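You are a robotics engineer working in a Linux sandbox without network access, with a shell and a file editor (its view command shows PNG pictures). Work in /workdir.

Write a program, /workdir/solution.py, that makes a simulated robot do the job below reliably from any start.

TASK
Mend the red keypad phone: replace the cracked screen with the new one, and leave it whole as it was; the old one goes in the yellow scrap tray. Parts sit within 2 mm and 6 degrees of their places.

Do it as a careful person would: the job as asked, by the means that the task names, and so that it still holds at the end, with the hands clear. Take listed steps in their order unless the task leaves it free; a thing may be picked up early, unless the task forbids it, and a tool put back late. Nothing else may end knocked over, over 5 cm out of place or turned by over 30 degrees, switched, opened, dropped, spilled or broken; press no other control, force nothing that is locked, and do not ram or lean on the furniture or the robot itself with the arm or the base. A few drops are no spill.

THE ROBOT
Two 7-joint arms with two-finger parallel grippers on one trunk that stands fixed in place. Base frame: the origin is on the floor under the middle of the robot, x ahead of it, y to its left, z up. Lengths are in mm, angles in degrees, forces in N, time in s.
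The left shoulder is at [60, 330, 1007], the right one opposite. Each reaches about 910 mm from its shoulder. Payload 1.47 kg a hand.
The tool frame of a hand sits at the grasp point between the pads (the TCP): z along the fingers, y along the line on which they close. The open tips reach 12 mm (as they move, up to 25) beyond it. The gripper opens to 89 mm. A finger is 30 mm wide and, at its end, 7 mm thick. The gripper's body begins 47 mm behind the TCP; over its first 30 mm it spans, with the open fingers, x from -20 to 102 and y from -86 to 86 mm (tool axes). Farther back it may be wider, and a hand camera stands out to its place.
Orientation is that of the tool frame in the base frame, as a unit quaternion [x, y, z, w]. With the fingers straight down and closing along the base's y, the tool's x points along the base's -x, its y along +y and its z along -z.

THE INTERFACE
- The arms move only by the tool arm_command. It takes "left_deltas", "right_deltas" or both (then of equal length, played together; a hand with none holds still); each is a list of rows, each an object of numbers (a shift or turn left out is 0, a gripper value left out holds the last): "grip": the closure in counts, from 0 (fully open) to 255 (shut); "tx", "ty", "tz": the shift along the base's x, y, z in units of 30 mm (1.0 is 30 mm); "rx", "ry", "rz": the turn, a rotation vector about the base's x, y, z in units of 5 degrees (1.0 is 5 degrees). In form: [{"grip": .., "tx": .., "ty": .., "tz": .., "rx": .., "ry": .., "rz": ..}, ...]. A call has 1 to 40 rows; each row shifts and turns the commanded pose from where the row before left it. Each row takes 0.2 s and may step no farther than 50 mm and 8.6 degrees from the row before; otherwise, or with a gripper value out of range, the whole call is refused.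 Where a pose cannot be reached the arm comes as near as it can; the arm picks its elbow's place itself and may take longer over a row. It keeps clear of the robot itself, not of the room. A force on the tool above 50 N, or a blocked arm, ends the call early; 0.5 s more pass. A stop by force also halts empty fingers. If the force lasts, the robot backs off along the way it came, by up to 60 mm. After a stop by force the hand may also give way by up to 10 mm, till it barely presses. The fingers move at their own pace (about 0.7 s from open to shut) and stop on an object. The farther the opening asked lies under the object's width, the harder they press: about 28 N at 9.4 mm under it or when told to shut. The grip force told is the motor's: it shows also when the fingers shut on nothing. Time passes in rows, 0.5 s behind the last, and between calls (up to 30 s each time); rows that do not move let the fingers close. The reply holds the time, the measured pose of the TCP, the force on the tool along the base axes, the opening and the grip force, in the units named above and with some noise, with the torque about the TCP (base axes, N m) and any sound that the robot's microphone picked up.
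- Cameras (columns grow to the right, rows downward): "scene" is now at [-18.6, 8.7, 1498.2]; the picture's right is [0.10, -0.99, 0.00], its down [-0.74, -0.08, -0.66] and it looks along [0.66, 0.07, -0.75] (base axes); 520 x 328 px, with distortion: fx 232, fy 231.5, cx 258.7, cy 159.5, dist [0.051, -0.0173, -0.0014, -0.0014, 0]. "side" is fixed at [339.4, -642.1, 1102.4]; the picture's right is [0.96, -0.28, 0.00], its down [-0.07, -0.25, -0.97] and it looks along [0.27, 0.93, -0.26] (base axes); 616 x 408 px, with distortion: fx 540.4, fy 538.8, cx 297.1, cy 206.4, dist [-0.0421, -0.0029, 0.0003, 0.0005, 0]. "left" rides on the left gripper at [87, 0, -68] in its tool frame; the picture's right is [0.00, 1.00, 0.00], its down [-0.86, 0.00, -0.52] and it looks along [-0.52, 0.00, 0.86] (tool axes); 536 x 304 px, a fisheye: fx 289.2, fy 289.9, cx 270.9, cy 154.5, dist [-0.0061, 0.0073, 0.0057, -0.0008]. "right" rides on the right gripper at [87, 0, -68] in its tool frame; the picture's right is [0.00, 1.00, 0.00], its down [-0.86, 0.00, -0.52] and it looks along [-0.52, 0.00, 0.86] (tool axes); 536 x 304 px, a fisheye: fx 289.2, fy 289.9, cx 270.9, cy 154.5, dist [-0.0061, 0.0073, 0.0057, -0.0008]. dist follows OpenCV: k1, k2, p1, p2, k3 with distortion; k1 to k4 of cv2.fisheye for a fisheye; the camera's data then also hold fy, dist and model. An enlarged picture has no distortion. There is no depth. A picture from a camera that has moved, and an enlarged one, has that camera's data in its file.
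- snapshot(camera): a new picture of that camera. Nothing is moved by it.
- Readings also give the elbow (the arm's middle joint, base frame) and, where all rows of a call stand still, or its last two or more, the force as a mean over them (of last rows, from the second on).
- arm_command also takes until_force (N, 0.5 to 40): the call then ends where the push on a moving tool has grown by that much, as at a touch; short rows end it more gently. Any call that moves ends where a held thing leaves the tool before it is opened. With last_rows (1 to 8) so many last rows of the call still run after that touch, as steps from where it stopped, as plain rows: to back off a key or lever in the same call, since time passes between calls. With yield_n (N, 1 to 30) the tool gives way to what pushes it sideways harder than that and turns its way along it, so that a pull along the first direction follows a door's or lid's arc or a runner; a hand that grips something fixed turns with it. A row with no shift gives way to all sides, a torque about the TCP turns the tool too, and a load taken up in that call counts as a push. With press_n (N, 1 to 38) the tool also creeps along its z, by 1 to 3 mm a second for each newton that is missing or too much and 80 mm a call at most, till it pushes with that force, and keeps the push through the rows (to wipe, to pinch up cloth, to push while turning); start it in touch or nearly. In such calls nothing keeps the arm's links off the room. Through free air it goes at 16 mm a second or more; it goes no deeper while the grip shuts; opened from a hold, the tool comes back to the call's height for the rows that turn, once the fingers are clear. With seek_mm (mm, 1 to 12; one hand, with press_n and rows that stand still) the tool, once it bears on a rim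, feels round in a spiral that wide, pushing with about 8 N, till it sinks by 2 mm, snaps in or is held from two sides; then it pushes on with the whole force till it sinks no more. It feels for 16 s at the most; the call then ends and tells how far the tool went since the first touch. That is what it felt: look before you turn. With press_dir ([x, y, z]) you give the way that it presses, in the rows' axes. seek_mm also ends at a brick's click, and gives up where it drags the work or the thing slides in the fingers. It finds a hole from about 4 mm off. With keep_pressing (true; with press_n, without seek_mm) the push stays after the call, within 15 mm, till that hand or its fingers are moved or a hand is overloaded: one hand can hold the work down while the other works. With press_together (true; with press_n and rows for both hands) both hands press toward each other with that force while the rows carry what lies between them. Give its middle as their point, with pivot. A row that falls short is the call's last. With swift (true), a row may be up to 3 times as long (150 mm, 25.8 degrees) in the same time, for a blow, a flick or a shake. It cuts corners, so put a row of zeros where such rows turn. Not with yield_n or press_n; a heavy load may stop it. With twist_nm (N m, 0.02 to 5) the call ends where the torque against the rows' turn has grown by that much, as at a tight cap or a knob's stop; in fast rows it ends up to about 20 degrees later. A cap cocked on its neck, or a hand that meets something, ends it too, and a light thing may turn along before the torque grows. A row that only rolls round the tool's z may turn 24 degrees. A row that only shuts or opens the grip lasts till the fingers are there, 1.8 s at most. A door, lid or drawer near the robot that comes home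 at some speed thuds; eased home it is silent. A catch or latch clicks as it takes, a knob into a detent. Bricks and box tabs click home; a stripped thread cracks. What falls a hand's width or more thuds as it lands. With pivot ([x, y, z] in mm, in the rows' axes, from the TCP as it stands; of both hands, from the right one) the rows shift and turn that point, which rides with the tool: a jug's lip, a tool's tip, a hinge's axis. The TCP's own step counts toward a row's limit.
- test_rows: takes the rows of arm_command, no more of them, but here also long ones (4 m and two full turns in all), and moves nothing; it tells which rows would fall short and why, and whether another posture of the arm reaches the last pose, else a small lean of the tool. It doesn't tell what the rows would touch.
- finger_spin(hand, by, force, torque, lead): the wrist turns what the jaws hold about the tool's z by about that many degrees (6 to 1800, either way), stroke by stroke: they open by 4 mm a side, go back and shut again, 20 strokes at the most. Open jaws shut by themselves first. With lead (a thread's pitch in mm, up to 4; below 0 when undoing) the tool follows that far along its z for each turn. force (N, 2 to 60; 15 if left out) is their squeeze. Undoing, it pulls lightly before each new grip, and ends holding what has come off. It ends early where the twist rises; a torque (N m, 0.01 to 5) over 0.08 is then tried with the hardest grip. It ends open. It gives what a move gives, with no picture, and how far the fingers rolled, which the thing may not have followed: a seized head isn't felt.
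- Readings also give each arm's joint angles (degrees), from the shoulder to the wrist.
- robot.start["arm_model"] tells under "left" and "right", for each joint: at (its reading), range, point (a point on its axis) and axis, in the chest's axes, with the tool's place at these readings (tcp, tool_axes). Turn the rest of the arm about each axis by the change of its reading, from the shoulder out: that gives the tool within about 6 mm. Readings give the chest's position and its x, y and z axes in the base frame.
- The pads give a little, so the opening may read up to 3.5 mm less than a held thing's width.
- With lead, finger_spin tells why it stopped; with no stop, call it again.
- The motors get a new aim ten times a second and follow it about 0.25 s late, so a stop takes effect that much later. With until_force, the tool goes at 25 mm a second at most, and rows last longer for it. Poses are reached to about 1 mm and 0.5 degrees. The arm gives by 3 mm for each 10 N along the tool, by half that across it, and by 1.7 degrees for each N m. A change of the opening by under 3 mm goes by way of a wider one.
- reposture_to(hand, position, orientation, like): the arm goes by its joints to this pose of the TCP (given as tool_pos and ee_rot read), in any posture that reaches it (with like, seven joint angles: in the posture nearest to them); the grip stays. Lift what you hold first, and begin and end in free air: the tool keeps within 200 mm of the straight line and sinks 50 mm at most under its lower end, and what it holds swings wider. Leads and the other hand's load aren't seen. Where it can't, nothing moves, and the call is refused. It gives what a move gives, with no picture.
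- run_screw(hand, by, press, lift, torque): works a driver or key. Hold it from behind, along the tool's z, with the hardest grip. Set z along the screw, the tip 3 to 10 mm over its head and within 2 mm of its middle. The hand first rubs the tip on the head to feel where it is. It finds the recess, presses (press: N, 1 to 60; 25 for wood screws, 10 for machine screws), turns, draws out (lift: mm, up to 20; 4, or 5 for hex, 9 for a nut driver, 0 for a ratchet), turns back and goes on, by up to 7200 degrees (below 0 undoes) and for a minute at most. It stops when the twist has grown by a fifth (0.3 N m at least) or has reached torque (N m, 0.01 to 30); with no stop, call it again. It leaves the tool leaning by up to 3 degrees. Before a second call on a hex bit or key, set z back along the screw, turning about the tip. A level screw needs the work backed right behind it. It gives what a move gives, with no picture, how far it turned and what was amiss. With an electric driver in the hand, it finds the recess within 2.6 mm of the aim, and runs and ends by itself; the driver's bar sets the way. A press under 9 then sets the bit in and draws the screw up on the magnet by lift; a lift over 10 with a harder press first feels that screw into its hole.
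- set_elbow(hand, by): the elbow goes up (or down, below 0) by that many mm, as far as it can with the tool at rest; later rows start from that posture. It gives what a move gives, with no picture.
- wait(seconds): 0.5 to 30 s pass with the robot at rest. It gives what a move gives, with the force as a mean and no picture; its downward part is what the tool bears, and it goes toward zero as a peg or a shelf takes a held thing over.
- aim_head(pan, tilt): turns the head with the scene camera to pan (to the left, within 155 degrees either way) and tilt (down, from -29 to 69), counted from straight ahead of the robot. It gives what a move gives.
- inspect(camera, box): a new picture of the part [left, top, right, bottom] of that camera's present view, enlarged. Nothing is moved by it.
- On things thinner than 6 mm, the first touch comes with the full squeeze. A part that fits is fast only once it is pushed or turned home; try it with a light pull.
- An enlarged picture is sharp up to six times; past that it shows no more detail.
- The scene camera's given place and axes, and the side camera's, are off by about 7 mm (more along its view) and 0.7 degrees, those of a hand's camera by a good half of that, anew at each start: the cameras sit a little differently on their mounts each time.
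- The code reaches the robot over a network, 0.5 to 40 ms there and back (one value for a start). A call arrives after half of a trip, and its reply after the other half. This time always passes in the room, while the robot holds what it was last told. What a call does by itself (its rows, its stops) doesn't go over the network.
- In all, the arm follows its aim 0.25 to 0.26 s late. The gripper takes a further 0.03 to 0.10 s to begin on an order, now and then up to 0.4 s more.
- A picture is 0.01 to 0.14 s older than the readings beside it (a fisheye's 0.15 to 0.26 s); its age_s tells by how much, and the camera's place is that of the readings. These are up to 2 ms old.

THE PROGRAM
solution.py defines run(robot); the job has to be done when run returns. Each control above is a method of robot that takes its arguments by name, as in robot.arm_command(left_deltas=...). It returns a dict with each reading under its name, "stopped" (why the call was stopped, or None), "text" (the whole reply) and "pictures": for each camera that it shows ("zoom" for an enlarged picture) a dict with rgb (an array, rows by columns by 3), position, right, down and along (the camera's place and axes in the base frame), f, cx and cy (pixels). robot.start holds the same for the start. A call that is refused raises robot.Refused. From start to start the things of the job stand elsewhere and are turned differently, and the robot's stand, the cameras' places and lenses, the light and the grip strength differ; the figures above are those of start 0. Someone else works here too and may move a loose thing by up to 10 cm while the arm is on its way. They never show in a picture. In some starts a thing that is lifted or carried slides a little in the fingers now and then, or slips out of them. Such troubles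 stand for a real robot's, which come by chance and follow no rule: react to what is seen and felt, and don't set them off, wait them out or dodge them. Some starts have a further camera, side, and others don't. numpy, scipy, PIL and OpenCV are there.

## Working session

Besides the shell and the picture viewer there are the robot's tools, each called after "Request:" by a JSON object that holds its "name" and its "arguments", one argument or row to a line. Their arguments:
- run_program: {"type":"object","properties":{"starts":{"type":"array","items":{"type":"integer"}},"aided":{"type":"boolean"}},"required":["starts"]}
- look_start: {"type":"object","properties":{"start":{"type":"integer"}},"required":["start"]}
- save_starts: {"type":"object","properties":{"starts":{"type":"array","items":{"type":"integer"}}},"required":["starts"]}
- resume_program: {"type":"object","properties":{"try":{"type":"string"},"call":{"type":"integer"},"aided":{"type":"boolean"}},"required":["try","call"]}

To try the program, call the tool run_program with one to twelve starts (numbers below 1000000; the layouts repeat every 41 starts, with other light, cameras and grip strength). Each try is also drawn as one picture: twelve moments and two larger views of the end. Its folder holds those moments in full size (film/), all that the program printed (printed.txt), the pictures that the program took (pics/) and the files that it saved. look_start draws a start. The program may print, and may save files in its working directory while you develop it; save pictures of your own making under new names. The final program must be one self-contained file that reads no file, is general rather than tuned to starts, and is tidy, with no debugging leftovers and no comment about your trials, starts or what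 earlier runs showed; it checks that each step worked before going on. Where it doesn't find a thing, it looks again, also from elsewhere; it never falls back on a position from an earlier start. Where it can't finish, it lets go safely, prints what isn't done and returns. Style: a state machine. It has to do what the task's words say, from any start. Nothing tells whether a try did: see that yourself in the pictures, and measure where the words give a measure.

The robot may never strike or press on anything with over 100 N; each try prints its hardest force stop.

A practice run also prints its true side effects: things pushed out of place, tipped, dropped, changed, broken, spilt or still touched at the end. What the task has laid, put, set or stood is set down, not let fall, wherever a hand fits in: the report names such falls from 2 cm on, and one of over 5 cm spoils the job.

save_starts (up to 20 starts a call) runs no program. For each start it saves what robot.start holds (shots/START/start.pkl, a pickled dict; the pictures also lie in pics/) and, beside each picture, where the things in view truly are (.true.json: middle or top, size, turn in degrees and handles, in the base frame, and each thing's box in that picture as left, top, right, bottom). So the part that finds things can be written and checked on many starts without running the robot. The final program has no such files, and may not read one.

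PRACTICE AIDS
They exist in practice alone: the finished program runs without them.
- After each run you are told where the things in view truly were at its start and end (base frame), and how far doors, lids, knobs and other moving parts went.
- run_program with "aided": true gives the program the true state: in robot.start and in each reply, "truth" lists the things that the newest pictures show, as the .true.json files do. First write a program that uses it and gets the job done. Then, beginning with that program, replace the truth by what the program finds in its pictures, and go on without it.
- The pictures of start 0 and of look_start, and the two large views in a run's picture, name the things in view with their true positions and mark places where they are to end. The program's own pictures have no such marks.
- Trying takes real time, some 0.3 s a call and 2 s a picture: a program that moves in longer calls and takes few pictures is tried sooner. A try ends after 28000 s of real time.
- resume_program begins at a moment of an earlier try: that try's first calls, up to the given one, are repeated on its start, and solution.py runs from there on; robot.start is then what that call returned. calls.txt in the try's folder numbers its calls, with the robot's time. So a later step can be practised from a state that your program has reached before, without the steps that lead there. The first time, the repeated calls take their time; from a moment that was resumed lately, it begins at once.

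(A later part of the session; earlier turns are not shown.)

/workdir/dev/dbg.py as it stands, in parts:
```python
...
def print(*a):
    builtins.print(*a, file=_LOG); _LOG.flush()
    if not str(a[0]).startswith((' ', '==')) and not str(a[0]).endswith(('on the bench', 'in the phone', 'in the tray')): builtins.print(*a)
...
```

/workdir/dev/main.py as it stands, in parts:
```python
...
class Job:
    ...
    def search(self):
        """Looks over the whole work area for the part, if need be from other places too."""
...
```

Request:
{"name": "run_program", "arguments": {
  "starts": [647881,766433,391788,364930,21039,734225,290992,141418,329508,578340,552050,514634],
  "aided": false
}}

```text
start 647881: the program ran to its end; ended at 626 s after 580 calls; force stops 0; side effects: none; picture: runs/040_start647881/film.png
truly, at the start (base frame, mm): new screen middle [419.0, 90.0, 742.0], turned -119.0 degrees; red front shell middle [550.0, 160.0, 760.0], turned -90.0 degrees; red battery cover middle [550.0, 160.0, 768.0], turned -90.0 degrees; yellow scrap tray top [570.0, -5.0, 744.0], turned -90.0 degrees; top left small parts cabinet drawer middle [655.0, -230.0, 1026.0], slid to 0.0 (shut 0.0, open 125.0); second left small parts cabinet drawer middle [655.0, -230.0, 953.0], slid to 0.0 (shut 0.0, open 125.0); kitchen scale middle [450.0, -250.0, 787.0], turned -90.0 degrees; phone leaflet middle [748.0, 154.0, 873.0], turned -91.0 degrees; third left small parts cabinet drawer middle [655.0, -230.0, 880.0], slid to 0.0 (shut 0.0, open 125.0); kitchen scale tare button middle [364.0, -305.0, 797.0], slid to -0.0 (shut 0.0, open 2.0); yellow scrap tray middle [570.0, -5.0, 752.0], turned -90.0 degrees; bottom left small parts cabinet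 drawer middle [655.0, -230.0, 807.0], slid to 0.0 (shut 0.0, open 125.0)
truly, at the end (base frame, mm): new screen middle [573.0, 160.0, 759.0], turned -90.0 degrees; red front shell middle [550.0, 160.0, 760.0], turned -90.0 degrees; red battery cover middle [550.0, 160.0, 768.0], turned -90.0 degrees; cracked screen middle [572.0, -4.0, 746.0], turned -90.0 degrees; yellow scrap tray top [570.0, -5.0, 744.0], turned -90.0 degrees; phone leaflet middle [748.0, 154.0, 873.0], turned -91.0 degrees; top left small parts cabinet drawer middle [655.0, -230.0, 1026.0], slid to 0.0 (shut 0.0, open 125.0); kitchen scale tare button middle [364.0, -305.0, 797.0], slid to -0.0 (shut 0.0, open 2.0); second left small parts cabinet drawer middle [655.0, -230.0, 953.0], slid to 0.0 (shut 0.0, open 125.0); kitchen scale middle [450.0, -250.0, 787.0], turned -90.0 degrees; yellow scrap tray middle [570.0, -5.0, 752.0], turned -90.0 degrees; third left small parts cabinet drawer middle [655.0, -230.0, 880.0], slid to 0.0 (shut 0.0, open 125.0); second second small parts cabinet drawer middle [752.0, -230.0, 953.0], slid to 0.0 (shut 0.0, open 125.0); bottom left small parts cabinet drawer middle [655.0, -230.0, 807.0], slid to 0.0 (shut 0.0, open 125.0); third second small parts cabinet drawer middle [752.0, -230.0, 880.0], slid to 0.0 (shut 0.0, open 125.0)
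truly, parts that move: top left small parts cabinet drawer slides from 0 (shut) to 125 (open) mm: 0 at the start, 0 to 0 on the way, 0 at the end; second left small parts cabinet drawer slides from 0 (shut) to 125 (open) mm: 0 at the start, 0 to 0 on the way, 0 at the end; third left small parts cabinet drawer slides from 0 (shut) to 125 (open) mm: 0 at the start, 0 to 0 on the way, 0 at the end; kitchen scale tare button slides from 0 (shut) to 2 (open) mm: -0 at the start, -0 to -0 on the way, -0 at the end; bottom left small parts cabinet drawer slides from 0 (shut) to 125 (open) mm: 0 at the start, 0 to 0 on the way, 0 at the end; bottom second small parts cabinet drawer slides from 0 (shut) to 125 (open) mm: 0 at the start, 0 to 0 on the way, 0 at the end; top left drawer slides from 0 (shut) to 280 (open) mm: 0 at the start, 0 to 0 on the way, 0 at the end; lower left drawer slides from 0 (shut) to 280 (open) mm: 0 at the start, 0 to 0 on the way, 0 at the end
phone found at [550.1 160.  739.6]
cover: on the bench
battery: on the bench
inner frame: on the bench
board: on the bench
cracked screen: in the tray
new screen: sits askew in the fingers
new screen: in the phone
board: in the phone
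inner frame: in the phone
battery: in the phone
cover: in the phone
cracked screen: in the tray
the phone is mended

start 766433: the program ran to its end; ended at 589 s after 531 calls; force stops 0; side effects: none; picture: runs/040_start766433/film.png
truly, at the start (base frame, mm): new screen middle [459.0, 187.0, 742.0], turned -110.0 degrees; red front shell middle [600.0, 210.0, 760.0], turned -90.0 degrees; red battery cover middle [600.0, 210.0, 768.0], turned -90.0 degrees; yellow scrap tray top [620.0, 45.0, 744.0], turned -90.0 degrees; kitchen scale middle [500.0, -200.0, 787.0], turned -90.0 degrees; kitchen scale tare button middle [414.0, -255.0, 797.0], slid to -0.0 (shut 0.0, open 2.0); yellow scrap tray middle [620.0, 45.0, 752.0], turned -90.0 degrees
truly, at the end (base frame, mm): new screen middle [623.0, 209.0, 759.0], turned -90.0 degrees; red front shell middle [600.0, 210.0, 760.0], turned -90.0 degrees; red battery cover middle [600.0, 210.0, 768.0], turned -90.0 degrees; cracked screen middle [622.0, 47.0, 746.0], turned -90.0 degrees; yellow scrap tray top [620.0, 45.0, 744.0], turned -90.0 degrees; phone leaflet middle [830.0, 236.0, 873.0], turned -87.0 degrees; kitchen scale tare button middle [414.0, -255.0, 797.0], slid to -0.0 (shut 0.0, open 2.0); yellow scrap tray middle [620.0, 45.0, 752.0], turned -90.0 degrees; kitchen scale middle [500.0, -200.0, 787.0], turned -90.0 degrees; top left small parts cabinet drawer middle [704.0, -180.0, 1026.0], slid to 0.0 (shut 0.0, open 125.0); second left small parts cabinet drawer middle [704.0, -180.0, 953.0], slid to 0.0 (shut 0.0, open 125.0); third left small parts cabinet drawer middle [704.0, -180.0, 880.0], slid to 0.0 (shut 0.0, open 125.0); top second small parts cabinet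 drawer middle [801.0, -180.0, 1026.0], slid to 0.0 (shut 0.0, open 125.0); second second small parts cabinet drawer middle [801.0, -180.0, 953.0], slid to 0.0 (shut 0.0, open 125.0)
truly, parts that move: kitchen scale tare button slides from 0 (shut) to 2 (open) mm: -0 at the start, -0 to -0 on the way, -0 at the end; top left drawer slides from 0 (shut) to 280 (open) mm: 0 at the start, 0 to 0 on the way, 0 at the end; lower left drawer slides from 0 (shut) to 280 (open) mm: 0 at the start, 0 to 0 on the way, 0 at the end; top left small parts cabinet drawer slides from 0 (shut) to 125 (open) mm: 0 at the start, 0 to 0 on the way, 0 at the end; second left small parts cabinet drawer slides from 0 (shut) to 125 (open) mm: 0 at the start, 0 to 0 on the way, 0 at the end; third left small parts cabinet drawer slides from 0 (shut) to 125 (open) mm: 0 at the start, 0 to 0 on the way, 0 at the end; top second small parts cabinet drawer slides from 0 (shut) to 125 (open) mm: 0 at the start, 0 to 0 on the way, 0 at the end; second second small parts cabinet drawer slides from 0 (shut) to 125 (open) mm: 0 at the start, 0 to 0 on the way, 0 at the end
phone found at [600.1 210.  740.3]
cover: on the bench
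battery: on the bench
inner frame: on the bench
board: on the bench
cracked screen: in the tray
new screen: in the phone
board: did not go home
board: in the phone
inner frame: in the phone
battery: in the phone
cover: in the phone
cracked screen: in the tray
the phone is mended

start 391788: the program ran to its end; ended at 613 s after 537 calls; force stops 0; side effects: none; picture: runs/040_start391788/film.png
truly, at the start (base frame, mm): new screen middle [562.0, -16.0, 751.0], turned -86.0 degrees; red front shell middle [700.0, 160.0, 760.0], turned -90.0 degrees; red battery cover middle [700.0, 160.0, 768.0], turned -90.0 degrees; yellow scrap tray top [700.0, 19.0, 744.0], turned 127.0 degrees; kitchen scale tare button middle [514.0, -305.0, 797.0], slid to -0.0 (shut 0.0, open 2.0); kitchen scale middle [600.0, -250.0, 787.0], turned -90.0 degrees; second left small parts cabinet drawer middle [804.0, -230.0, 953.0], slid to 0.0 (shut 0.0, open 125.0); third left small parts cabinet drawer middle [804.0, -230.0, 880.0], slid to 0.0 (shut 0.0, open 125.0); yellow scrap tray middle [700.0, 19.0, 752.0], turned 127.0 degrees
truly, at the end (base frame, mm): new screen middle [722.0, 160.0, 759.0], turned -90.0 degrees; red front shell middle [700.0, 160.0, 760.0], turned -90.0 degrees; red battery cover middle [700.0, 160.0, 768.0], turned -90.0 degrees; cracked screen middle [700.0, 20.0, 746.0], turned -90.0 degrees; yellow scrap tray top [700.0, 19.0, 744.0], turned 127.0 degrees; phone leaflet middle [919.0, 127.0, 873.0], turned -94.0 degrees; kitchen scale tare button middle [514.0, -305.0, 797.0], slid to -0.0 (shut 0.0, open 2.0); yellow scrap tray middle [700.0, 19.0, 752.0], turned 127.0 degrees; kitchen scale middle [600.0, -250.0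, 787.0], turned -90.0 degrees; second left small parts cabinet drawer middle [804.0, -230.0, 953.0], slid to 0.0 (shut 0.0, open 125.0); third left small parts cabinet drawer middle [804.0, -230.0, 880.0], slid to 0.0 (shut 0.0, open 125.0)
truly, parts that move: kitchen scale tare button slides from 0 (shut) to 2 (open) mm: -0 at the start, -0 to -0 on the way, -0 at the end; second left small parts cabinet drawer slides from 0 (shut) to 125 (open) mm: 0 at the start, 0 to 0 on the way, 0 at the end; third left small parts cabinet drawer slides from 0 (shut) to 125 (open) mm: 0 at the start, 0 to 0 on the way, 0 at the end; bottom left small parts cabinet drawer slides from 0 (shut) to 125 (open) mm: 0 at the start, 0 to 0 on the way, 0 at the end; top left drawer slides from 0 (shut) to 280 (open) mm: 0 at the start, 0 to 0 on the way, 0 at the end; lower left drawer slides from 0 (shut) to 280 (open) mm: 0 at the start, 0 to 0 on the way, 0 at the end
phone found at [699.9 159.9 740.4]
cover: on the bench
battery: on the bench
inner frame: on the bench
board: on the bench
cracked screen: in the tray
new screen: in the phone
board: in the phone
inner frame: in the phone
battery: in the phone
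cover: in the phone
cracked screen: in the tray
the phone is mended

start 364930: the program ran to its end; ended at 567 s after 510 calls; force stops 0; side effects: none; picture: runs/040_start364930/film.png
truly, at the start (base frame, mm): new screen middle [575.0, -16.0, 742.0], turned -91.0 degrees; red front shell middle [650.0, 210.0, 760.0], turned -90.0 degrees; red battery cover middle [650.0, 210.0, 768.0], turned -90.0 degrees; yellow scrap tray top [658.0, 98.0, 744.0], turned -179.0 degrees; kitchen scale tare button middle [464.0, -255.0, 797.0], slid to -0.0 (shut 0.0, open 2.0); kitchen scale middle [550.0, -200.0, 787.0], turned -90.0 degrees; top left small parts cabinet drawer middle [754.0, -180.0, 1026.0], slid to 0.0 (shut 0.0, open 125.0); second left small parts cabinet drawer middle [754.0, -180.0, 953.0], slid to 0.0 (shut 0.0, open 125.0); third left small parts cabinet drawer middle [754.0, -180.0, 880.0], slid to 0.0 (shut 0.0, open 125.0); yellow scrap tray middle [658.0, 98.0, 752.0], turned -179.0 degrees
truly, at the end (base frame, mm): new screen middle [673.0, 209.0, 759.0], turned -90.0 degrees; red front shell middle [650.0, 210.0, 760.0], turned -90.0 degrees; red battery cover middle [650.0, 210.0, 768.0], turned -90.0 degrees; cracked screen middle [657.0, 100.0, 746.0], turned -90.0 degrees; yellow scrap tray top [658.0, 98.0, 744.0], turned -179.0 degrees; yellow scrap tray middle [658.0, 98.0, 752.0], turned -179.0 degrees; kitchen scale tare button middle [464.0, -255.0, 797.0], slid to -0.0 (shut 0.0, open 2.0); phone leaflet middle [922.0, 211.0, 873.0], turned -79.0 degrees; kitchen scale middle [550.0, -200.0, 787.0], turned -90.0 degrees; top left small parts cabinet drawer middle [754.0, -180.0, 1026.0], slid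 to 0.0 (shut 0.0, open 125.0); second left small parts cabinet drawer middle [754.0, -180.0, 953.0], slid to 0.0 (shut 0.0, open 125.0); third left small parts cabinet drawer middle [754.0, -180.0, 880.0], slid to 0.0 (shut 0.0, open 125.0); second second small parts cabinet drawer middle [851.0, -180.0, 953.0], slid to 0.0 (shut 0.0, open 125.0)
truly, parts that move: kitchen scale tare button slides from 0 (shut) to 2 (open) mm: -0 at the start, -0 to -0 on the way, -0 at the end; top left small parts cabinet drawer slides from 0 (shut) to 125 (open) mm: 0 at the start, 0 to 0 on the way, 0 at the end; second left small parts cabinet drawer slides from 0 (shut) to 125 (open) mm: 0 at the start, 0 to 0 on the way, 0 at the end; third left small parts cabinet drawer slides from 0 (shut) to 125 (open) mm: 0 at the start, 0 to 0 on the way, 0 at the end; bottom left small parts cabinet drawer slides from 0 (shut) to 125 (open) mm: 0 at the start, 0 to 0 on the way, 0 at the end; bottom second small parts cabinet drawer slides from 0 (shut) to 125 (open) mm: 0 at the start, 0 to 0 on the way, 0 at the end; top left drawer slides from 0 (shut) to 280 (open) mm: 0 at the start, 0 to 0 on the way, 0 at the end; lower left drawer slides from 0 (shut) to 280 (open) mm: 0 at the start, 0 to 0 on the way, 0 at the end
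phone found at [650.2 210.  739.9]
cover: on the bench
battery: on the bench
inner frame: on the bench
board: on the bench
cracked screen: in the tray
new screen: in the phone
board: in the phone
inner frame: in the phone
battery: in the phone
cover: in the phone
cracked screen: in the tray
the phone is mended

start 21039: the program ran to its end; ended at 576 s after 511 calls; force stops 0; side effects: none; picture: runs/040_start21039/film.png
truly, at the start (base frame, mm): new screen middle [612.0, 94.0, 742.0], turned -100.0 degrees; red front shell middle [700.0, 210.0, 760.0], turned -90.0 degrees; red battery cover middle [700.0, 210.0, 768.0], turned -90.0 degrees; yellow scrap tray top [720.0, 45.0, 744.0], turned -90.0 degrees; kitchen scale tare button middle [514.0, -255.0, 797.0], slid to -0.0 (shut 0.0, open 2.0); kitchen scale middle [600.0, -200.0, 787.0], turned -90.0 degrees; top left small parts cabinet drawer middle [804.0, -180.0, 1026.0], slid to 0.0 (shut 0.0, open 125.0); second left small parts cabinet drawer middle [804.0, -180.0, 953.0], slid to 0.0 (shut 0.0, open 125.0); third left small parts cabinet drawer middle [804.0, -180.0, 880.0], slid to 0.0 (shut 0.0, open 125.0); yellow scrap tray middle [720.0, 45.0, 752.0], turned -90.0 degrees; bottom left small parts cabinet drawer middle [804.0, -180.0, 807.0], slid to 0.0 (shut 0.0, open 125.0)
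truly, at the end (base frame, mm): new screen middle [723.0, 209.0, 759.0], turned -90.0 degrees; red front shell middle [700.0, 210.0, 760.0], turned -90.0 degrees; red battery cover middle [700.0, 210.0, 768.0], turned -90.0 degrees; cracked screen middle [719.0, 49.0, 746.0], turned -90.0 degrees; yellow scrap tray top [720.0, 45.0, 744.0], turned -90.0 degrees; kitchen scale tare button middle [514.0, -255.0, 797.0], slid to -0.0 (shut 0.0, open 2.0); yellow scrap tray middle [720.0, 45.0, 752.0], turned -90.0 degrees; phone leaflet middle [977.0, 199.0, 873.0], turned -105.0 degrees; kitchen scale middle [600.0, -200.0, 787.0], turned -90.0 degrees; top left small parts cabinet drawer middle [804.0, -180.0, 1026.0], slid to 0.0 (shut 0.0, open 125.0); second left small parts cabinet drawer middle [804.0, -180.0, 953.0], slid to 0.0 (shut 0.0, open 125.0); third left small parts cabinet drawer middle [804.0, -180.0, 880.0], slid to 0.0 (shut 0.0, open 125.0); top second small parts cabinet drawer middle [901.0, -180.0, 1026.0], slid to 0.0 (shut 0.0, open 125.0); second second small parts cabinet drawer middle [901.0, -180.0, 953.0], slid to 0.0 (shut 0.0, open 125.0)
truly, parts that move: kitchen scale tare button slides from 0 (shut) to 2 (open) mm: -0 at the start, -0 to -0 on the way, -0 at the end; top left small parts cabinet drawer slides from 0 (shut) to 125 (open) mm: 0 at the start, 0 to 0 on the way, 0 at the end; second left small parts cabinet drawer slides from 0 (shut) to 125 (open) mm: 0 at the start, 0 to 0 on the way, 0 at the end; third left small parts cabinet drawer slides from 0 (shut) to 125 (open) mm: 0 at the start, 0 to 0 on the way, 0 at the end; bottom left small parts cabinet drawer slides from 0 (shut) to 125 (open) mm: 0 at the start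, 0 to 0 on the way, 0 at the end; top second small parts cabinet drawer slides from 0 (shut) to 125 (open) mm: 0 at the start, 0 to 0 on the way, 0 at the end; second second small parts cabinet drawer slides from 0 (shut) to 125 (open) mm: 0 at the start, 0 to 0 on the way, 0 at the end; third second small parts cabinet drawer slides from 0 (shut) to 125 (open) mm: 0 at the start, 0 to 0 on the way, 0 at the end
phone found at [700.1 209.7 740.2]
cover: on the bench
battery: on the bench
inner frame: on the bench
board: on the bench
cracked screen: in the tray
new screen: in the phone
board: in the phone
inner frame: in the phone
battery: in the phone
cover: in the phone
cracked screen: in the tray
the phone is mended

start 734225: the program ran to its end; ended at 634 s after 568 calls; force stops 0; side effects: none; picture: runs/040_start734225/film.png
truly, at the start (base frame, mm): new screen middle [532.0, 54.0, 744.0], turned -64.0 degrees; red front shell middle [700.0, 210.0, 760.0], turned -90.0 degrees; red battery cover middle [700.0, 210.0, 768.0], turned -90.0 degrees; yellow scrap tray top [669.0, 63.0, 744.0], turned 17.0 degrees; kitchen scale tare button middle [514.0, -255.0, 797.0], slid to -0.0 (shut 0.0, open 2.0); kitchen scale middle [600.0, -200.0, 787.0], turned -90.0 degrees; yellow scrap tray middle [669.0, 63.0, 752.0], turned 17.0 degrees
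truly, at the end (base frame, mm): new screen middle [722.0, 209.0, 759.0], turned -90.0 degrees; red front shell middle [700.0, 210.0, 760.0], turned -90.0 degrees; red battery cover middle [700.0, 210.0, 768.0], turned -90.0 degrees; cracked screen middle [668.0, 64.0, 746.0], turned -90.0 degrees; yellow scrap tray top [669.0, 63.0, 744.0], turned 17.0 degrees; phone leaflet middle [923.0, 200.0, 873.0], turned -90.0 degrees; yellow scrap tray middle [669.0, 63.0, 752.0], turned 17.0 degrees; kitchen scale tare button middle [514.0, -255.0, 797.0], slid to -0.0 (shut 0.0, open 2.0); kitchen scale middle [600.0, -200.0, 787.0], turned -90.0 degrees; second left small parts cabinet drawer middle [804.0, -180.0, 953.0], slid to 0.0 (shut 0.0, open 125.0); third left small parts cabinet drawer middle [804.0, -180.0, 880.0], slid to 0.0 (shut 0.0, open 125.0); second second small parts cabinet drawer middle [901.0, -180.0, 953.0], slid to 0.0 (shut 0.0, open 125.0)
truly, parts that move: kitchen scale tare button slides from 0 (shut) to 2 (open) mm: -0 at the start, -0 to -0 on the way, -0 at the end; top left drawer slides from 0 (shut) to 280 (open) mm: 0 at the start, 0 to 0 on the way, 0 at the end; lower left drawer slides from 0 (shut) to 280 (open) mm: 0 at the start, 0 to 0 on the way, 0 at the end; second left small parts cabinet drawer slides from 0 (shut) to 125 (open) mm: 0 at the start, 0 to 0 on the way, 0 at the end; third left small parts cabinet drawer slides from 0 (shut) to 125 (open) mm: 0 at the start, 0 to 0 on the way, 0 at the end; second second small parts cabinet drawer slides from 0 (shut) to 125 (open) mm: 0 at the start, 0 to 0 on the way, 0 at the end
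phone found at [699.9 209.9 739.4]
cover: on the bench
battery: on the bench
inner frame: on the bench
board: on the bench
cracked screen: in the tray
new screen: no room for the fingers
new screen: slipped out of the fingers
new screen: in the phone
board: in the phone
inner frame: in the phone
battery: in the phone
cover: in the phone
cracked screen: in the tray
the phone is mended

start 290992: the program ran to its end; ended at 593 s after 529 calls; force stops 0; side effects: none; picture: runs/040_start290992/film.png
truly, at the start (base frame, mm): new screen middle [438.0, 223.0, 742.0], turned -85.0 degrees; red front shell middle [600.0, 260.0, 760.0], turned -90.0 degrees; red battery cover middle [600.0, 260.0, 768.0], turned -90.0 degrees; yellow scrap tray top [571.0, 123.0, 744.0], turned 93.0 degrees; kitchen scale middle [500.0, -150.0, 787.0], turned -90.0 degrees; kitchen scale tare button middle [414.0, -205.0, 797.0], slid to -0.0 (shut 0.0, open 2.0); yellow scrap tray middle [571.0, 123.0, 752.0], turned 93.0 degrees; top left drawer middle [475.0, -216.0, 649.0], slid to 0.0 (shut 0.0, open 280.0)
truly, at the end (base frame, mm): new screen middle [623.0, 260.0, 759.0], turned -90.0 degrees; red front shell middle [600.0, 260.0, 760.0], turned -90.0 degrees; red battery cover middle [600.0, 260.0, 768.0], turned -90.0 degrees; cracked screen middle [571.0, 126.0, 746.0], turned -90.0 degrees; yellow scrap tray top [571.0, 123.0, 744.0], turned 93.0 degrees; phone leaflet middle [830.0, 305.0, 873.0], turned -84.0 degrees; kitchen scale tare button middle [414.0, -205.0, 797.0], slid to -0.0 (shut 0.0, open 2.0); yellow scrap tray middle [571.0, 123.0, 752.0], turned 93.0 degrees; kitchen scale middle [500.0, -150.0, 787.0], turned -90.0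 degrees; top left small parts cabinet drawer middle [705.0, -130.0, 1026.0], slid to 0.0 (shut 0.0, open 125.0); second left small parts cabinet drawer middle [705.0, -130.0, 953.0], slid to 0.0 (shut 0.0, open 125.0); black pen middle [477.0, -588.0, 784.0], turned -17.0 degrees; rose gold phone middle [416.0, -614.0, 783.0], turned -17.0 degrees; dark green phone middle [420.0, -633.0, 790.0], turned -25.0 degrees; third left small parts cabinet drawer middle [705.0, -130.0, 880.0], slid to 0.0 (shut 0.0, open 125.0); second second small parts cabinet drawer middle [802.0, -130.0, 953.0], slid to 0.0 (shut 0.0, open 125.0)
truly, parts that move: kitchen scale tare button slides from 0 (shut) to 2 (open) mm: -0 at the start, -0 to -0 on the way, -0 at the end; top left drawer slides from 0 (shut) to 280 (open) mm: 0 at the start, 0 to 0 on the way, 0 at the end; lower left drawer slides from 0 (shut) to 280 (open) mm: 0 at the start, 0 to 0 on the way, 0 at the end; top left small parts cabinet drawer slides from 0 (shut) to 125 (open) mm: 0 at the start, 0 to 0 on the way, 0 at the end; second left small parts cabinet drawer slides from 0 (shut) to 125 (open) mm: 0 at the start, 0 to 0 on the way, 0 at the end; third left small parts cabinet drawer slides from 0 (shut) to 125 (open) mm: 0 at the start, 0 to 0 on the way, 0 at the end; second second small parts cabinet drawer slides from 0 (shut) to 125 (open) mm: 0 at the start, 0 to 0 on the way, 0 at the end
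phone found at [600.2 259.9 740.2]
cover: on the bench
battery: on the bench
inner frame: on the bench
board: on the bench
cracked screen: in the tray
new screen: in the phone
board: in the phone
inner frame: did not go home
inner frame: in the phone
battery: in the phone
cover: in the phone
cracked screen: in the tray
the phone is mended

start 141418: the program ran to its end; ended at 559 s after 519 calls; force stops 0; side effects: none; picture: runs/040_start141418/film.png
truly, at the start (base frame, mm): new screen middle [433.0, 145.0, 742.0], turned -87.0 degrees; red front shell middle [600.0, 160.0, 760.0], turned -90.0 degrees; red battery cover middle [600.0, 160.0, 768.0], turned -90.0 degrees; yellow scrap tray top [620.0, -5.0, 744.0], turned -90.0 degrees; kitchen scale middle [500.0, -250.0, 787.0], turned -90.0 degrees; second left small parts cabinet drawer middle [704.0, -230.0, 953.0], slid to 0.0 (shut 0.0, open 125.0); kitchen scale tare button middle [414.0, -305.0, 797.0], slid to -0.0 (shut 0.0, open 2.0); third left small parts cabinet drawer middle [704.0, -230.0, 880.0], slid to 0.0 (shut 0.0, open 125.0); yellow scrap tray middle [620.0, -5.0, 752.0], turned -90.0 degrees; bottom left small parts cabinet drawer middle [704.0, -230.0, 807.0], slid to 0.0 (shut 0.0, open 125.0); bottom second small parts cabinet drawer middle [801.0, -230.0, 807.0], slid to 0.0 (shut 0.0, open 125.0); top left drawer middle [475.0, -316.0, 649.0], slid to 0.0 (shut 0.0, open 280.0)
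truly, at the end (base frame, mm): new screen middle [622.0, 160.0, 759.0], turned -90.0 degrees; red front shell middle [600.0, 160.0, 760.0], turned -90.0 degrees; red battery cover middle [600.0, 160.0, 768.0], turned -90.0 degrees; cracked screen middle [621.0, -2.0, 746.0], turned -90.0 degrees; yellow scrap tray top [620.0, -5.0, 744.0], turned -90.0 degrees; kitchen scale tare button middle [414.0, -305.0, 797.0], slid to -0.0 (shut 0.0, open 2.0); phone leaflet middle [862.0, 206.0, 873.0], turned -89.0 degrees; kitchen scale middle [500.0, -250.0, 787.0], turned -90.0 degrees; yellow scrap tray middle [620.0, -5.0, 752.0], turned -90.0 degrees; top left small parts cabinet drawer middle [704.0, -230.0, 1026.0], slid to 0.0 (shut 0.0, open 125.0); second left small parts cabinet drawer middle [704.0, -230.0, 953.0], slid to 0.0 (shut 0.0, open 125.0); third left small parts cabinet drawer middle [704.0, -230.0, 880.0], slid to 0.0 (shut 0.0, open 125.0); second second small parts cabinet drawer middle [801.0, -230.0, 953.0], slid to 0.0 (shut 0.0, open 125.0)
truly, parts that move: second left small parts cabinet drawer slides from 0 (shut) to 125 (open) mm: 0 at the start, 0 to 0 on the way, 0 at the end; kitchen scale tare button slides from 0 (shut) to 2 (open) mm: -0 at the start, -0 to -0 on the way, -0 at the end; third left small parts cabinet drawer slides from 0 (shut) to 125 (open) mm: 0 at the start, 0 to 0 on the way, 0 at the end; bottom left small parts cabinet drawer slides from 0 (shut) to 125 (open) mm: 0 at the start, 0 to 0 on the way, 0 at the end; bottom second small parts cabinet drawer slides from 0 (shut) to 125 (open) mm: 0 at the start, 0 to 0 on the way, 0 at the end; top left drawer slides from 0 (shut) to 280 (open) mm: 0 at the start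, 0 to 0 on the way, 0 at the end; lower left drawer slides from 0 (shut) to 280 (open) mm: 0 at the start, 0 to 0 on the way, 0 at the end; top left small parts cabinet drawer slides from 0 (shut) to 125 (open) mm: 0 at the start, 0 to 0 on the way, 0 at the end
phone found at [600.  159.7 739.9]
cover: on the bench
battery: on the bench
inner frame: on the bench
board: on the bench
cracked screen: in the tray
new screen: in the phone
board: in the phone
inner frame: in the phone
battery: in the phone
cover: in the phone
cracked screen: in the tray
the phone is mended

start 329508: the program ran to its end; ended at 581 s after 521 calls; force stops 0; side effects: none; picture: runs/040_start329508/film.png
truly, at the start (base frame, mm): new screen middle [544.0, 99.0, 742.0], turned -67.0 degrees; red front shell middle [700.0, 160.0, 760.0], turned -90.0 degrees; red battery cover middle [700.0, 160.0, 768.0], turned -90.0 degrees; yellow scrap tray top [723.0, 41.0, 744.0], turned 97.0 degrees; kitchen scale tare button middle [514.0, -305.0, 797.0], slid to -0.0 (shut 0.0, open 2.0); kitchen scale middle [600.0, -250.0, 787.0], turned -90.0 degrees; yellow scrap tray middle [723.0, 41.0, 752.0], turned 97.0 degrees
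truly, at the end (base frame, mm): new screen middle [723.0, 159.0, 759.0], turned -90.0 degrees; red front shell middle [700.0, 160.0, 760.0], turned -90.0 degrees; red battery cover middle [700.0, 160.0, 768.0], turned -90.0 degrees; cracked screen middle [722.0, 43.0, 746.0], turned -90.0 degrees; yellow scrap tray top [723.0, 41.0, 744.0], turned 97.0 degrees; phone leaflet middle [926.0, 196.0, 873.0], turned -92.0 degrees; kitchen scale tare button middle [514.0, -305.0, 797.0], slid to -0.0 (shut 0.0, open 2.0); yellow scrap tray middle [723.0, 41.0, 752.0], turned 97.0 degrees; kitchen scale middle [600.0, -250.0, 787.0], turned -90.0 degrees; second left small parts cabinet drawer middle [805.0, -230.0, 953.0], slid to 0.0 (shut 0.0, open 125.0); third left small parts cabinet drawer middle [805.0, -230.0, 880.0], slid to 0.0 (shut 0.0, open 125.0)
truly, parts that move: kitchen scale tare button slides from 0 (shut) to 2 (open) mm: -0 at the start, -0 to -0 on the way, -0 at the end; top left drawer slides from 0 (shut) to 280 (open) mm: 0 at the start, 0 to 0 on the way, 0 at the end; second left small parts cabinet drawer slides from 0 (shut) to 125 (open) mm: 0 at the start, 0 to 0 on the way, 0 at the end; third left small parts cabinet drawer slides from 0 (shut) to 125 (open) mm: 0 at the start, 0 to 0 on the way, 0 at the end
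phone found at [700.1 160.  740.2]
cover: on the bench
battery: on the bench
inner frame: on the bench
board: on the bench
cracked screen: in the tray
new screen: in the phone
board: in the phone
inner frame: in the phone
battery: in the phone
cover: in the phone
cracked screen: in the tray
the phone is mended

start 578340: the program ran to its end; ended at 576 s after 548 calls; force stops 0; side effects: none; picture: runs/040_start578340/film.png
truly, at the start (base frame, mm): new screen middle [433.0, 151.0, 742.0], turned -87.0 degrees; red front shell middle [550.0, 160.0, 760.0], turned -90.0 degrees; red battery cover middle [550.0, 160.0, 768.0], turned -90.0 degrees; yellow scrap tray top [519.0, 15.0, 744.0], turned -105.0 degrees; second left small parts cabinet drawer middle [654.0, -230.0, 953.0], slid to 0.0 (shut 0.0, open 125.0); third left small parts cabinet drawer middle [654.0, -230.0, 880.0], slid to 0.0 (shut 0.0, open 125.0); kitchen scale middle [450.0, -250.0, 787.0], turned -90.0 degrees; bottom left small parts cabinet drawer middle [654.0, -230.0, 807.0], slid to 0.0 (shut 0.0, open 125.0); yellow scrap tray middle [519.0, 15.0, 752.0], turned -105.0 degrees; kitchen scale tare button middle [364.0, -305.0, 797.0], slid to -0.0 (shut 0.0, open 2.0)
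truly, at the end (base frame, mm): new screen middle [573.0, 159.0, 759.0], turned -90.0 degrees; red front shell middle [550.0, 160.0, 760.0], turned -90.0 degrees; red battery cover middle [550.0, 160.0, 768.0], turned -90.0 degrees; cracked screen middle [520.0, 16.0, 746.0], turned -90.0 degrees; yellow scrap tray top [519.0, 15.0, 744.0], turned -105.0 degrees; kitchen scale tare button middle [364.0, -305.0, 797.0], slid to -0.0 (shut 0.0, open 2.0); phone leaflet middle [819.0, 150.0, 873.0], turned -92.0 degrees; second left small parts cabinet drawer middle [654.0, -230.0, 953.0], slid to 0.0 (shut 0.0, open 125.0); kitchen scale middle [450.0, -250.0, 787.0], turned -90.0 degrees; yellow scrap tray middle [519.0, 15.0, 752.0], turned -105.0 degrees; third left small parts cabinet drawer middle [654.0, -230.0, 880.0], slid to 0.0 (shut 0.0, open 125.0); second second small parts cabinet drawer middle [751.0, -230.0, 953.0], slid to 0.0 (shut 0.0, open 125.0); bottom left small parts cabinet drawer middle [654.0, -230.0, 807.0], slid to 0.0 (shut 0.0, open 125.0); third second small parts cabinet drawer middle [751.0, -230.0, 880.0], slid to 0.0 (shut 0.0, open 125.0)
truly, parts that move: second left small parts cabinet drawer slides from 0 (shut) to 125 (open) mm: 0 at the start, 0 to 0 on the way, 0 at the end; third left small parts cabinet drawer slides from 0 (shut) to 125 (open) mm: 0 at the start, 0 to 0 on the way, 0 at the end; bottom left small parts cabinet drawer slides from 0 (shut) to 125 (open) mm: 0 at the start, 0 to 0 on the way, 0 at the end; kitchen scale tare button slides from 0 (shut) to 2 (open) mm: -0 at the start, -0 to -0 on the way, -0 at the end; top left drawer slides from 0 (shut) to 280 (open) mm: 0 at the start, 0 to 0 on the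 way, 0 at the end; lower left drawer slides from 0 (shut) to 280 (open) mm: 0 at the start, 0 to 0 on the way, 0 at the end; second second small parts cabinet drawer slides from 0 (shut) to 125 (open) mm: 0 at the start, 0 to 0 on the way, 0 at the end; third second small parts cabinet drawer slides from 0 (shut) to 125 (open) mm: 0 at the start, 0 to 0 on the way, 0 at the end
phone found at [550.2 159.7 739.9]
cover: on the bench
battery: on the bench
inner frame: on the bench
board: on the bench
cracked screen: in the tray
new screen: in the phone
board: in the phone
inner frame: in the phone
battery: in the phone
cover: in the phone
cracked screen: in the tray
the phone is mended

start 552050: the program ran to its end; ended at 592 s after 514 calls; force stops 0; side effects: none; picture: runs/040_start552050/film.png
truly, at the start (base frame, mm): new screen middle [494.0, 114.0, 744.0], turned -60.0 degrees; red front shell middle [650.0, 210.0, 760.0], turned -90.0 degrees; red battery cover middle [650.0, 210.0, 768.0], turned -90.0 degrees; yellow scrap tray top [679.0, 78.0, 744.0], turned -40.0 degrees; kitchen scale middle [550.0, -200.0, 787.0], turned -90.0 degrees; kitchen scale tare button middle [464.0, -255.0, 797.0], slid to -0.0 (shut 0.0, open 2.0); bottom left small parts cabinet drawer middle [754.0, -180.0, 807.0], slid to 0.0 (shut 0.0, open 125.0); yellow scrap tray middle [679.0, 78.0, 752.0], turned -40.0 degrees; top left drawer middle [525.0, -266.0, 649.0], slid to 0.0 (shut 0.0, open 280.0)
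truly, at the end (base frame, mm): new screen middle [673.0, 209.0, 759.0], turned -90.0 degrees; red front shell middle [650.0, 210.0, 760.0], turned -90.0 degrees; red battery cover middle [650.0, 210.0, 768.0], turned -90.0 degrees; cracked screen middle [680.0, 81.0, 746.0], turned -90.0 degrees; yellow scrap tray top [679.0, 78.0, 744.0], turned -40.0 degrees; kitchen scale tare button middle [464.0, -255.0, 797.0], slid to -0.0 (shut 0.0, open 2.0); yellow scrap tray middle [679.0, 78.0, 752.0], turned -40.0 degrees; phone leaflet middle [920.0, 227.0, 873.0], turned -79.0 degrees; kitchen scale middle [550.0, -200.0, 787.0], turned -90.0 degrees; second left small parts cabinet drawer middle [754.0, -180.0, 953.0], slid to 0.0 (shut 0.0, open 125.0); third left small parts cabinet drawer middle [754.0, -180.0, 880.0], slid to 0.0 (shut 0.0, open 125.0); second second small parts cabinet drawer middle [851.0, -180.0, 953.0], slid to 0.0 (shut 0.0, open 125.0)
truly, parts that move: kitchen scale tare button slides from 0 (shut) to 2 (open) mm: -0 at the start, -0 to -0 on the way, -0 at the end; bottom left small parts cabinet drawer slides from 0 (shut) to 125 (open) mm: 0 at the start, 0 to 0 on the way, 0 at the end; top left drawer slides from 0 (shut) to 280 (open) mm: 0 at the start, 0 to 0 on the way, 0 at the end; second left small parts cabinet drawer slides from 0 (shut) to 125 (open) mm: 0 at the start, 0 to 0 on the way, 0 at the end; third left small parts cabinet drawer slides from 0 (shut) to 125 (open) mm: 0 at the start, 0 to 0 on the way, 0 at the end; second second small parts cabinet drawer slides from 0 (shut) to 125 (open) mm: 0 at the start, 0 to 0 on the way, 0 at the end
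phone found at [650.1 210.1 740.3]
cover: on the bench
battery: on the bench
inner frame: on the bench
board: on the bench
cracked screen: in the tray
new screen: in the phone
board: in the phone
inner frame: in the phone
battery: in the phone
cover: did not go home
cover: in the phone
cracked screen: in the tray
the phone is mended

start 514634: the program ran to its end; ended at 591 s after 545 calls; force stops 0; side effects: none; picture: runs/040_start514634/film.png
truly, at the start (base frame, mm): new screen middle [439.0, 136.0, 749.0], turned -97.0 degrees; red front shell middle [600.0, 260.0, 760.0], turned -90.0 degrees; red battery cover middle [600.0, 260.0, 768.0], turned -90.0 degrees; yellow scrap tray top [620.0, 95.0, 744.0], turned -90.0 degrees; kitchen scale tare button middle [414.0, -205.0, 797.0], slid to -0.0 (shut 0.0, open 2.0); kitchen scale middle [500.0, -150.0, 787.0], turned -90.0 degrees; yellow scrap tray middle [620.0, 95.0, 752.0], turned -90.0 degrees; top left drawer middle [475.0, -216.0, 649.0], slid to 0.0 (shut 0.0, open 280.0)
truly, at the end (base frame, mm): new screen middle [622.0, 260.0, 759.0], turned -90.0 degrees; red front shell middle [600.0, 260.0, 760.0], turned -90.0 degrees; red battery cover middle [600.0, 260.0, 768.0], turned -90.0 degrees; cracked screen middle [621.0, 96.0, 746.0], turned -90.0 degrees; yellow scrap tray top [620.0, 95.0, 744.0], turned -90.0 degrees; phone leaflet middle [804.0, 258.0, 873.0], turned -92.0 degrees; kitchen scale tare button middle [414.0, -205.0, 797.0], slid to -0.0 (shut 0.0, open 2.0); yellow scrap tray middle [620.0, 95.0, 752.0], turned -90.0 degrees; kitchen scale middle [500.0, -150.0, 787.0], turned -90.0 degrees; top left small parts cabinet drawer middle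 [704.0, -130.0, 1026.0], slid to 0.0 (shut 0.0, open 125.0); second left small parts cabinet drawer middle [704.0, -130.0, 953.0], slid to 0.0 (shut 0.0, open 125.0); black pen middle [477.0, -588.0, 784.0], turned -17.0 degrees; rose gold phone middle [416.0, -615.0, 783.0], turned -17.0 degrees; dark green phone middle [420.0, -633.0, 790.0], turned -25.0 degrees; top second small parts cabinet drawer middle [801.0, -130.0, 1026.0], slid to 0.0 (shut 0.0, open 125.0); third left small parts cabinet drawer middle [704.0, -130.0, 880.0], slid to 0.0 (shut 0.0, open 125.0)
truly, parts that move: kitchen scale tare button slides from 0 (shut) to 2 (open) mm: -0 at the start, -0 to -0 on the way, -0 at the end; top left drawer slides from 0 (shut) to 280 (open) mm: 0 at the start, 0 to 0 on the way, 0 at the end; lower left drawer slides from 0 (shut) to 280 (open) mm: 0 at the start, 0 to 0 on the way, 0 at the end; top left small parts cabinet drawer slides from 0 (shut) to 125 (open) mm: 0 at the start, 0 to 0 on the way, 0 at the end; second left small parts cabinet drawer slides from 0 (shut) to 125 (open) mm: 0 at the start, 0 to 0 on the way, 0 at the end; top second small parts cabinet drawer slides from 0 (shut) to 125 (open) mm: 0 at the start, 0 to 0 on the way, 0 at the end; third left small parts cabinet drawer slides from 0 (shut) to 125 (open) mm: 0 at the start, 0 to 0 on the way, 0 at the end
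phone found at [600.1 259.7 740.2]
cover: on the bench
battery: on the bench
inner frame: on the bench
board: on the bench
cracked screen: in the tray
new screen: in the phone
board: in the phone
inner frame: in the phone
battery: in the phone
cover: in the phone
cracked screen: in the tray
the phone is mended
```

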